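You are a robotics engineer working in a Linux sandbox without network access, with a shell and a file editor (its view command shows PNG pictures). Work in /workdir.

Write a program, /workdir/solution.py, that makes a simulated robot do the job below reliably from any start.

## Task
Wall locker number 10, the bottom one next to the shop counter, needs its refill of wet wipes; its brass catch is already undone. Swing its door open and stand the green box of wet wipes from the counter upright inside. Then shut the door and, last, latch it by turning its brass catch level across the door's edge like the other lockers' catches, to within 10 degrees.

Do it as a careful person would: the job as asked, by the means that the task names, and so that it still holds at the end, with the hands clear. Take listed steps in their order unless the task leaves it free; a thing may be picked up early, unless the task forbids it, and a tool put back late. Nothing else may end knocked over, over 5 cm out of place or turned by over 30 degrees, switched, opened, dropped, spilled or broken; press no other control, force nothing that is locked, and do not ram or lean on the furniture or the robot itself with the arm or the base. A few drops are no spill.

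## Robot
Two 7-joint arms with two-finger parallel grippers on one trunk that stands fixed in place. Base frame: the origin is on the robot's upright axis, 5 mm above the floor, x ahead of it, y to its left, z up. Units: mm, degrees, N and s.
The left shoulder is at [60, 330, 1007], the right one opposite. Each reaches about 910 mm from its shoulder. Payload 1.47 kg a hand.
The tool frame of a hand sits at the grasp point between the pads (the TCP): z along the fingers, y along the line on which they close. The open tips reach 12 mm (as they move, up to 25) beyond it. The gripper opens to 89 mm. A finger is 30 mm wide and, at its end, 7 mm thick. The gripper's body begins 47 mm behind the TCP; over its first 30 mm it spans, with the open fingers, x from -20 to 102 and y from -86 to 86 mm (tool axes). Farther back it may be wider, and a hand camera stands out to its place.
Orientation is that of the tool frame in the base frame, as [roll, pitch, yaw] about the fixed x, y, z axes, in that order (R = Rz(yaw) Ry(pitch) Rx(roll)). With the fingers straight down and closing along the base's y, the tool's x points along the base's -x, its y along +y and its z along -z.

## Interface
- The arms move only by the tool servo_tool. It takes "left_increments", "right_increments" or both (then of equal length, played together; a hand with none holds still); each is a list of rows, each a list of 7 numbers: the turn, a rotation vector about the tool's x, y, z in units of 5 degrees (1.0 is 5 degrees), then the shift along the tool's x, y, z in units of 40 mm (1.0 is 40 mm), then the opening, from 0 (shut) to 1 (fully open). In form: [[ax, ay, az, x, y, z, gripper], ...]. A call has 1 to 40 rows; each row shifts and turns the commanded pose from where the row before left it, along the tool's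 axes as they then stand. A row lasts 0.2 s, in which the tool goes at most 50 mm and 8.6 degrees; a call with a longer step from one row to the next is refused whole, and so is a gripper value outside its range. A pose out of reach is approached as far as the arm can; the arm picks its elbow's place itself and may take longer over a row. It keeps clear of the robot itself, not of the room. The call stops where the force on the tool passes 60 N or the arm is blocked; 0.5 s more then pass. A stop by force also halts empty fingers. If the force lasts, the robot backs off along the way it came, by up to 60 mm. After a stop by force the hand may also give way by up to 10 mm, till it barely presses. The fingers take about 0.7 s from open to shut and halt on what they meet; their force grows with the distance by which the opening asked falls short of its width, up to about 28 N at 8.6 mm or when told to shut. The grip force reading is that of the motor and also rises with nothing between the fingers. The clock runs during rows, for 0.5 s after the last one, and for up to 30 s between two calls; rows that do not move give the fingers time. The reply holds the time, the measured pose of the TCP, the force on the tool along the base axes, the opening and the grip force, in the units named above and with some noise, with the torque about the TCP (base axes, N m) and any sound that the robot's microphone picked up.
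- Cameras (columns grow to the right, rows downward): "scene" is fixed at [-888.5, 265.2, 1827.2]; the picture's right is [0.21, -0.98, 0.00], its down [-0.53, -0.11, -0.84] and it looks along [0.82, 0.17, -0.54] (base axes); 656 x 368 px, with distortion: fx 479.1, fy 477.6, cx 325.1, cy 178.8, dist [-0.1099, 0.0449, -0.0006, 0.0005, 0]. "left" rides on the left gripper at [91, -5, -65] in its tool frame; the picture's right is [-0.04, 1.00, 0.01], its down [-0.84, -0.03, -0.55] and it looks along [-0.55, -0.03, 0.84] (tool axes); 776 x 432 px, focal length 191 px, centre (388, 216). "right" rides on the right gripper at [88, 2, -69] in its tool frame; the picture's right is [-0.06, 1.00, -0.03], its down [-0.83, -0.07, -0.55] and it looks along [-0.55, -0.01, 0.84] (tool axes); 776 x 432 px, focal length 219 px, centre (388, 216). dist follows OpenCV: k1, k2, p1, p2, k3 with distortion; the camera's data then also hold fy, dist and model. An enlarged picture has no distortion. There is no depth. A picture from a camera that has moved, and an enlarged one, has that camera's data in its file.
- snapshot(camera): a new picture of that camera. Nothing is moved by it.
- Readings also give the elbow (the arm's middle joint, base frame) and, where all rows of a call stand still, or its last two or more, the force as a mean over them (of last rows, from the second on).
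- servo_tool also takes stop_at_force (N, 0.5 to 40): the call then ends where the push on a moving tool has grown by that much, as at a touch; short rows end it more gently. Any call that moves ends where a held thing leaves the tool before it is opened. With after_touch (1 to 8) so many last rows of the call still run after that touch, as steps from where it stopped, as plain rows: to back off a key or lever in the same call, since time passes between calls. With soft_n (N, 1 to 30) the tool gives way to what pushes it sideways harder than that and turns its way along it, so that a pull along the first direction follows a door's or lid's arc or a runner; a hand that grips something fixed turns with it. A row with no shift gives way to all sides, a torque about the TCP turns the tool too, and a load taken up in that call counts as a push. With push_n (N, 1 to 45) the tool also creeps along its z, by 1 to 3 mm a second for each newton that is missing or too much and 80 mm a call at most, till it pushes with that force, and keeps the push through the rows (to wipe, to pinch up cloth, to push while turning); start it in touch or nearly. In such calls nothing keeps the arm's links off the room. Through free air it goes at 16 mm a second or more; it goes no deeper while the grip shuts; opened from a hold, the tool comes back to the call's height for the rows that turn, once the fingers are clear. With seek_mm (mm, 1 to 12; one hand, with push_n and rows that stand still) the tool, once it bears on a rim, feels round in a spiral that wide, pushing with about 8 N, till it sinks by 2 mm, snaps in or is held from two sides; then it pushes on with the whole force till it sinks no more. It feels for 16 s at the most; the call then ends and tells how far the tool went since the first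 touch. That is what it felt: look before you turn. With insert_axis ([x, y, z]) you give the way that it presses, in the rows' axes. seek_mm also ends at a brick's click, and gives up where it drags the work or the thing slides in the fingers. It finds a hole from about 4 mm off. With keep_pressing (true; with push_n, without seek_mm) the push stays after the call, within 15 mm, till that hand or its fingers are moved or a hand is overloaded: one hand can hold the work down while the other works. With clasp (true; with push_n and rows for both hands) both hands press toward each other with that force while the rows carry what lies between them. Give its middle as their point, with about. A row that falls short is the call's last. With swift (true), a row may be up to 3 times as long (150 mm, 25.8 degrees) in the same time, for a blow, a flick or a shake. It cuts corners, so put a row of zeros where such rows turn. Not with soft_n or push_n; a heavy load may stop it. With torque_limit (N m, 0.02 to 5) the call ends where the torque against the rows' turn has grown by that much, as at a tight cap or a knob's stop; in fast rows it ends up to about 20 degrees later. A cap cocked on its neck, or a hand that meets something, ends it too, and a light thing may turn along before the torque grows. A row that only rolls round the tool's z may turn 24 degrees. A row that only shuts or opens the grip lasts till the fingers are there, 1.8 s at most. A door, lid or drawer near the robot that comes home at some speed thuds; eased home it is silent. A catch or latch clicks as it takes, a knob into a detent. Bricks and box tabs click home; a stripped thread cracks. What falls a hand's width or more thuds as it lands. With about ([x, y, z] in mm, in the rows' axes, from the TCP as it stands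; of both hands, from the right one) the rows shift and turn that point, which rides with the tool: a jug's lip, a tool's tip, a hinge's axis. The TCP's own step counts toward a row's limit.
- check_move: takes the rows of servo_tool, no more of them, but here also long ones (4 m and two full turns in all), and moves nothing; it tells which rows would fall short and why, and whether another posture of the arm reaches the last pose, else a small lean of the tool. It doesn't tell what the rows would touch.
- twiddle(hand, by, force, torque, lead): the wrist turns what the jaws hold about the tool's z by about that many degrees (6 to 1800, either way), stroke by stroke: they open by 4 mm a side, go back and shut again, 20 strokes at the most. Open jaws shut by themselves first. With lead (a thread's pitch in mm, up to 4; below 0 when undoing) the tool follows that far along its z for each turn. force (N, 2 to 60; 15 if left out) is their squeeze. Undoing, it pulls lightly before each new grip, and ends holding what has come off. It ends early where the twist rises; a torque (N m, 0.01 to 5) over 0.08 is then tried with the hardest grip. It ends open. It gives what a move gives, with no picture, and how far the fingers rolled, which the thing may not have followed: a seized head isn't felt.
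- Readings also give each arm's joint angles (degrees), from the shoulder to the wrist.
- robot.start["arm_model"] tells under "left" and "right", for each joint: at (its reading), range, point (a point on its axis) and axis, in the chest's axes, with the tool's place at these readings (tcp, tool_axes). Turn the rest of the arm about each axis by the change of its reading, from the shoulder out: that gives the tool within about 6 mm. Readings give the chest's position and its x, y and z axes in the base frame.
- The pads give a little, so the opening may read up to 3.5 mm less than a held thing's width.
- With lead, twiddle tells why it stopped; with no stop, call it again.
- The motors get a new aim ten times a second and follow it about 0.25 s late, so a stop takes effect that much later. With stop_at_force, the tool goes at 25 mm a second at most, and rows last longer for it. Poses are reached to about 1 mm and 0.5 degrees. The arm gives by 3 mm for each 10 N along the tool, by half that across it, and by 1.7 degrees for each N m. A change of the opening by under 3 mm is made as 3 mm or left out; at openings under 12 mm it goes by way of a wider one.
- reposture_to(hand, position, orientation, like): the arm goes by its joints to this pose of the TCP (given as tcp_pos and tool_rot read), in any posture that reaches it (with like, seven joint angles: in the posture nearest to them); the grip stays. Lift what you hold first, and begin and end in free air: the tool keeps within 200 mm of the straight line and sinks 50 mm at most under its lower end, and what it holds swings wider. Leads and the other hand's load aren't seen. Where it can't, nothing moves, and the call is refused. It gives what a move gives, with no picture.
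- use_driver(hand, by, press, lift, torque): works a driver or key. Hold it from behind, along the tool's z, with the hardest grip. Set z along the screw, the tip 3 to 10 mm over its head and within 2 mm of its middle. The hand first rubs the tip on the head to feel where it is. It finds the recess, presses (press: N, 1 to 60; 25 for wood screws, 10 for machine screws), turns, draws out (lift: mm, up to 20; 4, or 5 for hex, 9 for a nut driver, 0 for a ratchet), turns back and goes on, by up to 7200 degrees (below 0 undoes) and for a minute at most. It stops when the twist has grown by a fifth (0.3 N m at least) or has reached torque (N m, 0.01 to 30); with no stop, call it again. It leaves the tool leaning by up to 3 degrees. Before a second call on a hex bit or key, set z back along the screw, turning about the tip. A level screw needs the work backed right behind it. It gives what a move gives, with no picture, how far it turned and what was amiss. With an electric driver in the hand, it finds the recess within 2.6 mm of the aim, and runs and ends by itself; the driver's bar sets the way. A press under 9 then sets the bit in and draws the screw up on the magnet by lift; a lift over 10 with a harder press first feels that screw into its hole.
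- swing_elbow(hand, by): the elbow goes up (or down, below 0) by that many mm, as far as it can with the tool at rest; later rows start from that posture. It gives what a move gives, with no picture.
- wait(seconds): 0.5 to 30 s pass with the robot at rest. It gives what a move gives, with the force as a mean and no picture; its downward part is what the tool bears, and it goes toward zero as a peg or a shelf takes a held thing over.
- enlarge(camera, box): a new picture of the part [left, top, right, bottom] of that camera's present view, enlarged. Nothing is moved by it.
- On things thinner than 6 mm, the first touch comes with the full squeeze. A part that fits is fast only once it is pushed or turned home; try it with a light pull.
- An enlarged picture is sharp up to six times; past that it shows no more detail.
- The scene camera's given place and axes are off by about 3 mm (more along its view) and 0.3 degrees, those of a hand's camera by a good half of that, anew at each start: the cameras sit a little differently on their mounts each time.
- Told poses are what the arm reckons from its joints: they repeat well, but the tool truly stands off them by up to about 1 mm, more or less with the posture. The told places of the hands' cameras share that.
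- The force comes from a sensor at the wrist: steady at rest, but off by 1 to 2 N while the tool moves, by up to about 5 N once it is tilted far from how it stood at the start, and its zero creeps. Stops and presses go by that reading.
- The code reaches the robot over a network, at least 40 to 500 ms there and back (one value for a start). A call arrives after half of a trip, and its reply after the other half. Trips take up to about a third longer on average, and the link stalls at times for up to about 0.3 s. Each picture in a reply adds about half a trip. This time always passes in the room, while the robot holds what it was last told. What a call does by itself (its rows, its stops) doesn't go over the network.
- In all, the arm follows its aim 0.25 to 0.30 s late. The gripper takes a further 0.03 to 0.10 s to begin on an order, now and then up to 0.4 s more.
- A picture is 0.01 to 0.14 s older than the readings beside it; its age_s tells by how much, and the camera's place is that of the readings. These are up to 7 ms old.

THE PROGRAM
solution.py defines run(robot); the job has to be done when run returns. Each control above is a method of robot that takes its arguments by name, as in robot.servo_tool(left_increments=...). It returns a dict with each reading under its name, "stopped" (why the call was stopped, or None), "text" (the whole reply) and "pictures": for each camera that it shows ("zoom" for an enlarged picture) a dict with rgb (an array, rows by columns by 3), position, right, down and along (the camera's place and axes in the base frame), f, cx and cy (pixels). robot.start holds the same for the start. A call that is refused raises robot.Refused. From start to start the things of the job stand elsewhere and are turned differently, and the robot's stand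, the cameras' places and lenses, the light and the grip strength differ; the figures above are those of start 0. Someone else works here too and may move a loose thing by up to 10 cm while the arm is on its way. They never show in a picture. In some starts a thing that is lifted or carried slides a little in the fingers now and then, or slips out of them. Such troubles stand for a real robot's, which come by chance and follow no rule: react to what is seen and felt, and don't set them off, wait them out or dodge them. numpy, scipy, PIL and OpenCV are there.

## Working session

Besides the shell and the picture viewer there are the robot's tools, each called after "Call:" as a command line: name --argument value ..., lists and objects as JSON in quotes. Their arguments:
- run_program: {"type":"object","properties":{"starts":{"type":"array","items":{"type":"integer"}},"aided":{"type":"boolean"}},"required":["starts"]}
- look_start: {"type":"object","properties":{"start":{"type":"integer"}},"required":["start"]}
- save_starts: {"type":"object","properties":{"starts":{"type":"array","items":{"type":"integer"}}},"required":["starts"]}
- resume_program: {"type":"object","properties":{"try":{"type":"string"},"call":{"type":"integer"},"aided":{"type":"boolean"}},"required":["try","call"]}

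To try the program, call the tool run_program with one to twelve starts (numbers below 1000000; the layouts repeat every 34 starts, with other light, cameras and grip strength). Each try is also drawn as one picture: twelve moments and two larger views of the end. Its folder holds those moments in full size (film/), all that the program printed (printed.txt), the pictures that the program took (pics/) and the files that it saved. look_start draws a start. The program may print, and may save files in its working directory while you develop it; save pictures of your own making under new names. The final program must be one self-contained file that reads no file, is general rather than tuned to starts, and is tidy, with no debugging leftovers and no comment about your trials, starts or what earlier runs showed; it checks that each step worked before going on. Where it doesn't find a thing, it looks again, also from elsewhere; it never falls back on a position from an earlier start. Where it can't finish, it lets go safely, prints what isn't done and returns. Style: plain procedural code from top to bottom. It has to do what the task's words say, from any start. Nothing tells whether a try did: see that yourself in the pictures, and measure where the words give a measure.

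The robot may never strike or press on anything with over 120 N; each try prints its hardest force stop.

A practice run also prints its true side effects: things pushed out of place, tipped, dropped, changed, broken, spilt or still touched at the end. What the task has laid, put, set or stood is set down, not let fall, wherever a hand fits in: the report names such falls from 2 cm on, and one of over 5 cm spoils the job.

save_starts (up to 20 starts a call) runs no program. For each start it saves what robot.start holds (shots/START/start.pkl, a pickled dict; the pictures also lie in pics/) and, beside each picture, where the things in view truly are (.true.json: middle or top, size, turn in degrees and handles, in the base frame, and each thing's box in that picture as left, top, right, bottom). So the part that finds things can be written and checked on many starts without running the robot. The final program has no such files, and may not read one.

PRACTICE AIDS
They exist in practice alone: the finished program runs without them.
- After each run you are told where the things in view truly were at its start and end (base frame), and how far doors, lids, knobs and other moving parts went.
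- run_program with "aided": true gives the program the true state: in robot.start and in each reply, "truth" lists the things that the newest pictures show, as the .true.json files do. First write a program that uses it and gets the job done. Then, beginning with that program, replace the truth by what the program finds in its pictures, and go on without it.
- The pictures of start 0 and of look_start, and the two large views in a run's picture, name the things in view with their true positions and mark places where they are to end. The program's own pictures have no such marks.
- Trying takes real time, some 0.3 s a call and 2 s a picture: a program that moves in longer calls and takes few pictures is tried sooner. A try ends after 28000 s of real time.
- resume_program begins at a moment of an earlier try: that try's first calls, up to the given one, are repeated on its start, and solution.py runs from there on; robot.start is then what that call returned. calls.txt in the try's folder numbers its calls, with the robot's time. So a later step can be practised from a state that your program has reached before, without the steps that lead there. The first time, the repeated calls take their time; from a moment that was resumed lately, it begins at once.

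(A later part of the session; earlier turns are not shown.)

View /workdir/dev/mont_034.png

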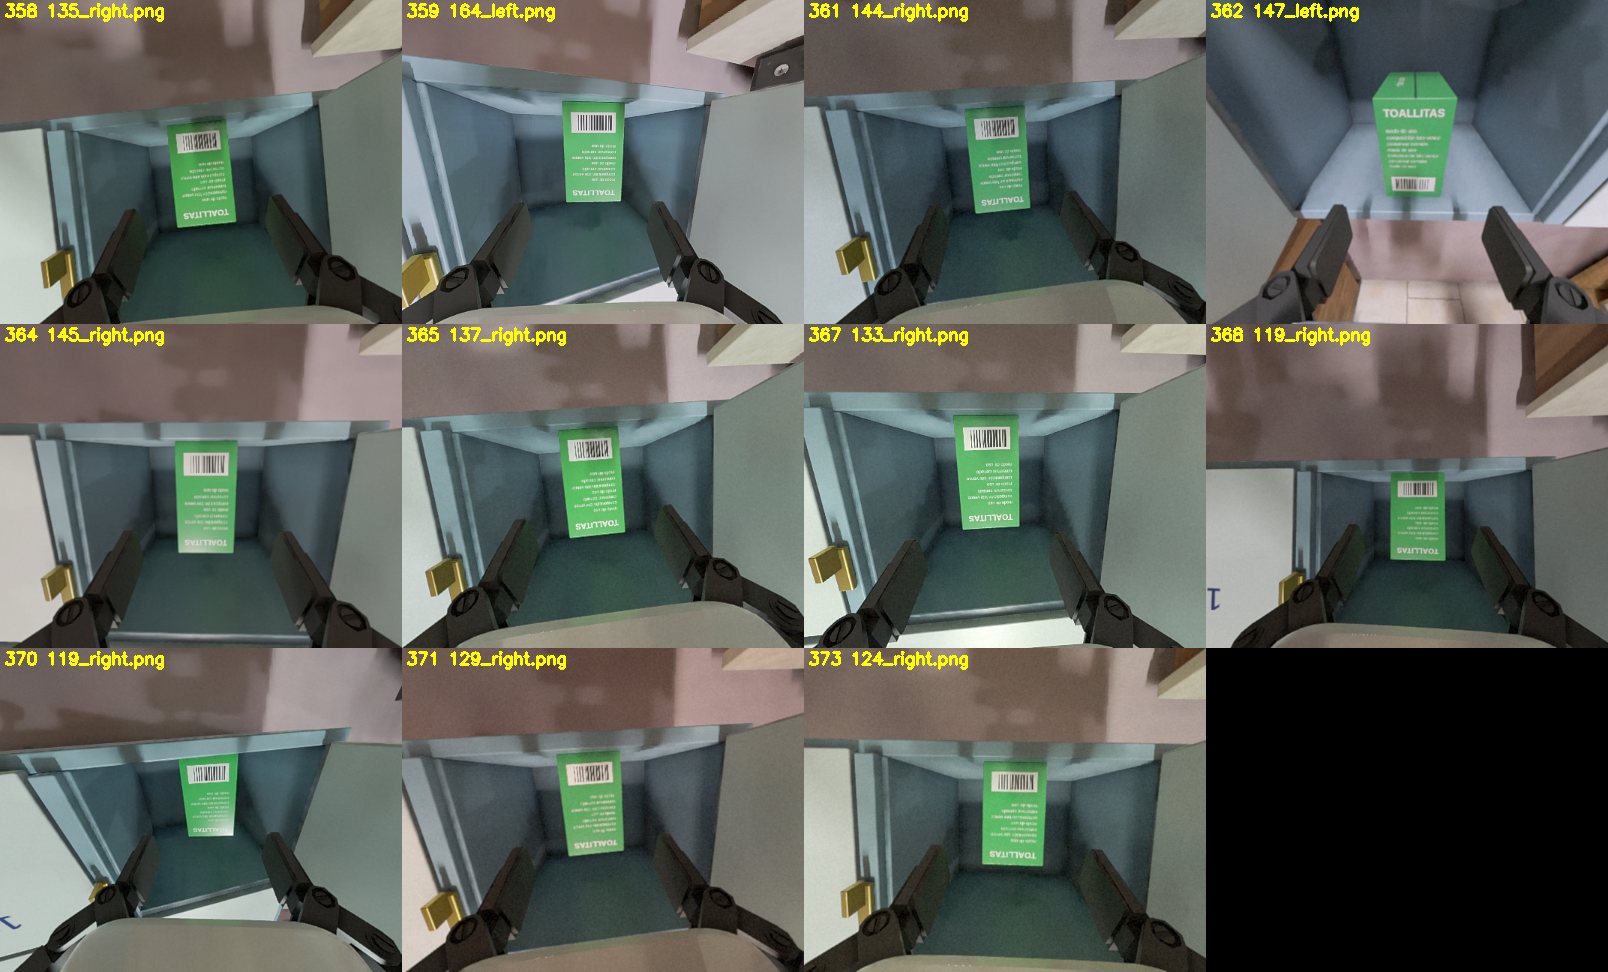

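```bash
cd /workdir && cp solution.py dev/final_solution.py && cat > solution.py <<'EOF'
def run(robot):
    s = robot.start
    for h in ("left", "right"):
        print(h, s.get(h + "_tcp_pos"), "width", s.get(h + "_gripper_width"), "grip", s.get(h + "_grip_force"), "force", s.get(h + "_wrist_force"))
    print([l for l in s["text"].splitlines() if "sound" in l or "heard" in l or "left the" in l or "stop" in l], s.get("stopped"))
EOF
```

```text
(no output)
```

Call:
resume_program --try "033_start310" --call 28

```text
start 310: the program ran to its end; ended at 47 s after 0 calls; force stops 0; side effects: none; picture: runs/035_start310/film.png
truly, at the start (base frame, mm): locker ten door middle [675.0, -233.0, 1141.0], turned to 0.0 degrees (shut 0.0, open 88.0); wet wipes box middle [806.0, 125.0, 931.0], turned -60.0 degrees; locker ten catch middle [563.0, -325.0, 1169.0], turned to 90.0 degrees (shut 0.0, open 90.0); locker eight door middle [469.0, -437.0, 1381.0], turned to 0.0 degrees (shut 0.0, open 88.0); locker eleven door middle [469.0, -437.0, 1141.0], turned to 0.0 degrees (shut 0.0, open 88.0); locker eleven catch middle [363.0, -523.0, 1160.0], turned to -0.0 degrees (shut 0.0, open 90.0); locker seven catch middle [569.0, -318.0, 1400.0], turned to -0.0 degrees (shut 0.0, open 90.0); locker eight catch middle [363.0, -523.0, 1400.0], turned to -0.0 degrees (shut 0.0, open 90.0); locker seven door middle [675.0, -233.0, 1381.0], turned to 0.0 degrees (shut 0.0, open 88.0); locker nine door middle [263.0, -641.0, 1381.0], turned to 0.0 degrees (shut 0.0, open 88.0); locker twelve door middle [263.0, -641.0, 1141.0], turned to 0.0 degrees (shut 0.0, open 88.0); locker five door middle [469.0, -437.0, 1621.0], turned to 0.0 degrees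 (shut 0.0, open 88.0)
truly, at the end (base frame, mm): locker ten door middle [675.0, -233.0, 1141.0], turned to 0.0 degrees (shut 0.0, open 88.0); wet wipes box middle [801.0, 129.0, 932.0], turned -60.0 degrees; locker ten catch middle [563.0, -325.0, 1169.0], turned to 90.0 degrees (shut 0.0, open 90.0); card reader five key middle [699.0, 249.0, 905.0], slid to -0.0 (shut 0.0, open 2.0); card reader middle [738.0, 265.0, 901.0], turned -68.0 degrees; card reader enter key middle [675.0, 222.0, 899.0], slid to -0.0 (shut 0.0, open 2.0); card reader cancel key middle [663.0, 253.0, 899.0], slid to -0.0 (shut 0.0, open 2.0); till one key middle [1028.0, 199.0, 1036.0], slid to -0.0 (shut 0.0, open 2.0); till five key middle [1061.0, 198.0, 1043.0], slid to -0.0 (shut 0.0, open 2.0); till cash drawer middle [1063.0, 198.0, 911.0], slid to 0.0 (shut 0.0, open 300.0); locker seven catch middle [569.0, -318.0, 1400.0], turned to -0.0 degrees (shut 0.0, open 90.0); locker seven door middle [675.0, -233.0, 1381.0], turned to 0.0 degrees (shut 0.0, open 88.0); locker eleven door middle [469.0, -437.0, 1141.0], turned to 0.0 degrees (shut 0.0, open 88.0); till cash key middle [1113.0, 80.0, 1028.0], slid to -0.0 (shut 0.0, open 2.0); locker eight door middle [469.0, -437.0, 1381.0], turned to 0.0 degrees (shut 0.0, open 88.0); visit card middle [612.0, 427.0, 876.0], turned -35.0 degrees
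truly, parts that move: locker ten door turns from 0 (shut) to 88 (open) degrees: 0 at the start, 0 to 0 on the way, 0 at the end; locker ten catch turns from 0 (shut) to 90 (open) degrees: 90 at the start, 90 to 90 on the way, 90 at the end; locker eight door turns from 0 (shut) to 88 (open) degrees: 0 at the start, 0 to 0 on the way, 0 at the end; locker eleven door turns from 0 (shut) to 88 (open) degrees: 0 at the start, 0 to 0 on the way, 0 at the end; locker eleven catch turns from 0 (shut) to 90 (open) degrees: -0 at the start, -0 to -0 on the way, -0 at the end; locker seven catch turns from 0 (shut) to 90 (open) degrees: -0 at the start, -0 to -0 on the way, -0 at the end; locker eight catch turns from 0 (shut) to 90 (open) degrees: -0 at the start, -0 to -0 on the way, -0 at the end; locker seven door turns from 0 (shut) to 88 (open) degrees: 0 at the start, 0 to 0 on the way, 0 at the end
left [789.8, 151.8, 1034.4] width 68.1 grip 0.6 force [0.5, -0.3, -0.2]
right [434.1, -123.8, 1203.2] width 88.9 grip 0.1 force [-0.9, -0.9, -0.6]
[] None
```

Call:
resume_program --try "033_start319" --call 29

```text
start 319: the program ran to its end; ended at 40 s after 0 calls; force stops 0; side effects: none; picture: runs/036_start319/film.png
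truly, at the start (base frame, mm): locker ten door middle [690.0, 349.0, 1141.0], turned to 0.0 degrees (shut 0.0, open 88.0); wet wipes box middle [551.0, 688.0, 938.0], turned 79.0 degrees; locker ten catch middle [677.0, 205.0, 1169.0], turned to 90.0 degrees (shut 0.0, open 90.0); locker eight door middle [693.0, 59.0, 1381.0], turned to 0.0 degrees (shut 0.0, open 88.0); locker eight catch middle [679.0, -76.0, 1400.0], turned to -0.0 degrees (shut 0.0, open 90.0); locker eleven catch middle [679.0, -76.0, 1160.0], turned to -0.0 degrees (shut 0.0, open 90.0); locker eleven door middle [693.0, 59.0, 1141.0], turned to 0.0 degrees (shut 0.0, open 88.0); locker seven catch middle [677.0, 214.0, 1400.0], turned to -0.0 degrees (shut 0.0, open 90.0)
truly, at the end (base frame, mm): locker ten door middle [690.0, 349.0, 1141.0], turned to 0.0 degrees (shut 0.0, open 88.0); wet wipes box middle [542.0, 683.0, 938.0], turned 85.0 degrees; locker ten catch middle [677.0, 205.0, 1169.0], turned to 90.0 degrees (shut 0.0, open 90.0); card reader enter key middle [380.0, 671.0, 899.0], slid to -0.0 (shut 0.0, open 2.0); card reader five key middle [370.0, 705.0, 905.0], slid to -0.0 (shut 0.0, open 2.0); card reader middle [378.0, 746.0, 901.0], turned -11.0 degrees; card reader cancel key middle [347.0, 677.0, 899.0], slid to -0.0 (shut 0.0, open 2.0); till one key middle [628.0, 903.0, 1035.0], slid to -0.0 (shut 0.0, open 2.0); till five key middle [652.0, 926.0, 1043.0], slid to -0.0 (shut 0.0, open 2.0); till cash key middle [772.0, 881.0, 1028.0], slid to -0.0 (shut 0.0, open 2.0); till cash drawer middle [653.0, 929.0, 911.0], slid to 0.0 (shut 0.0, open 300.0); ticket button middle [343.0, 956.0, 979.0], slid to -0.0 (shut 0.0, open 4.0); till void key middle [772.0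, 950.0, 1050.0], slid to -0.0 (shut 0.0, open 2.0); visit card middle [219.0, 724.0, 875.0], turned 50.0 degrees; locker eight door middle [693.0, 59.0, 1381.0], turned to 0.0 degrees (shut 0.0, open 88.0); locker eight catch middle [679.0, -76.0, 1400.0], turned to -0.0 degrees (shut 0.0, open 90.0)
truly, parts that move: locker ten door turns from 0 (shut) to 88 (open) degrees: 0 at the start, 0 to 0 on the way, 0 at the end; locker ten catch turns from 0 (shut) to 90 (open) degrees: 90 at the start, 90 to 90 on the way, 90 at the end; locker eight door turns from 0 (shut) to 88 (open) degrees: 0 at the start, 0 to 0 on the way, 0 at the end; locker eight catch turns from 0 (shut) to 90 (open) degrees: -0 at the start, -0 to -0 on the way, -0 at the end; locker eleven catch turns from 0 (shut) to 90 (open) degrees: -0 at the start, -0 to -0 on the way, -0 at the end; locker eleven door turns from 0 (shut) to 88 (open) degrees: 0 at the start, 0 to 0 on the way, 0 at the end; locker seven catch turns from 0 (shut) to 90 (open) degrees: -0 at the start, -0 to -0 on the way, -0 at the end; locker seven door turns from 0 (shut) to 88 (open) degrees: 0 at the start, 0 to 0 on the way, 0 at the end
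left [547.5, 665.8, 1047.8] width 58.0 grip 0.1 force [-0.6, 0.2, 0.4]
right [320.3, 14.6, 1291.0] width 88.8 grip 0.1 force [-0.1, -0.2, 0.3]
['stopped in row 5 (left hand): the held thing left the tool; the commanded pose is now the measured one'] stopped in row 5 (left hand): the held thing left the tool; the commanded pose is now the measured one
```

```bash
cd /workdir && cp dev/final_solution.py solution.py && cmp solution.py runs/034_start373/solution.py && echo restored
```

```text
restored
```

```bash
cd /workdir && md5sum solution.py runs/03[234]_start*/solution.py | cut -d' ' -f1 | sort | uniq -c; python -c "import solution; print(solution.run)"; grep -n "print(" solution.py
```

```text
     35 3e4822e645ba50e96d0686619a34f5f5
<function run at 0x7fce7c9ee660>
1461:            print(f"Trying again: {trouble}")
1489:        print(f"Stopping: {trouble}")
1496:    print("Not done: " + ", ".join(undone) if undone else "Done: locker 10 is filled and latched")
```

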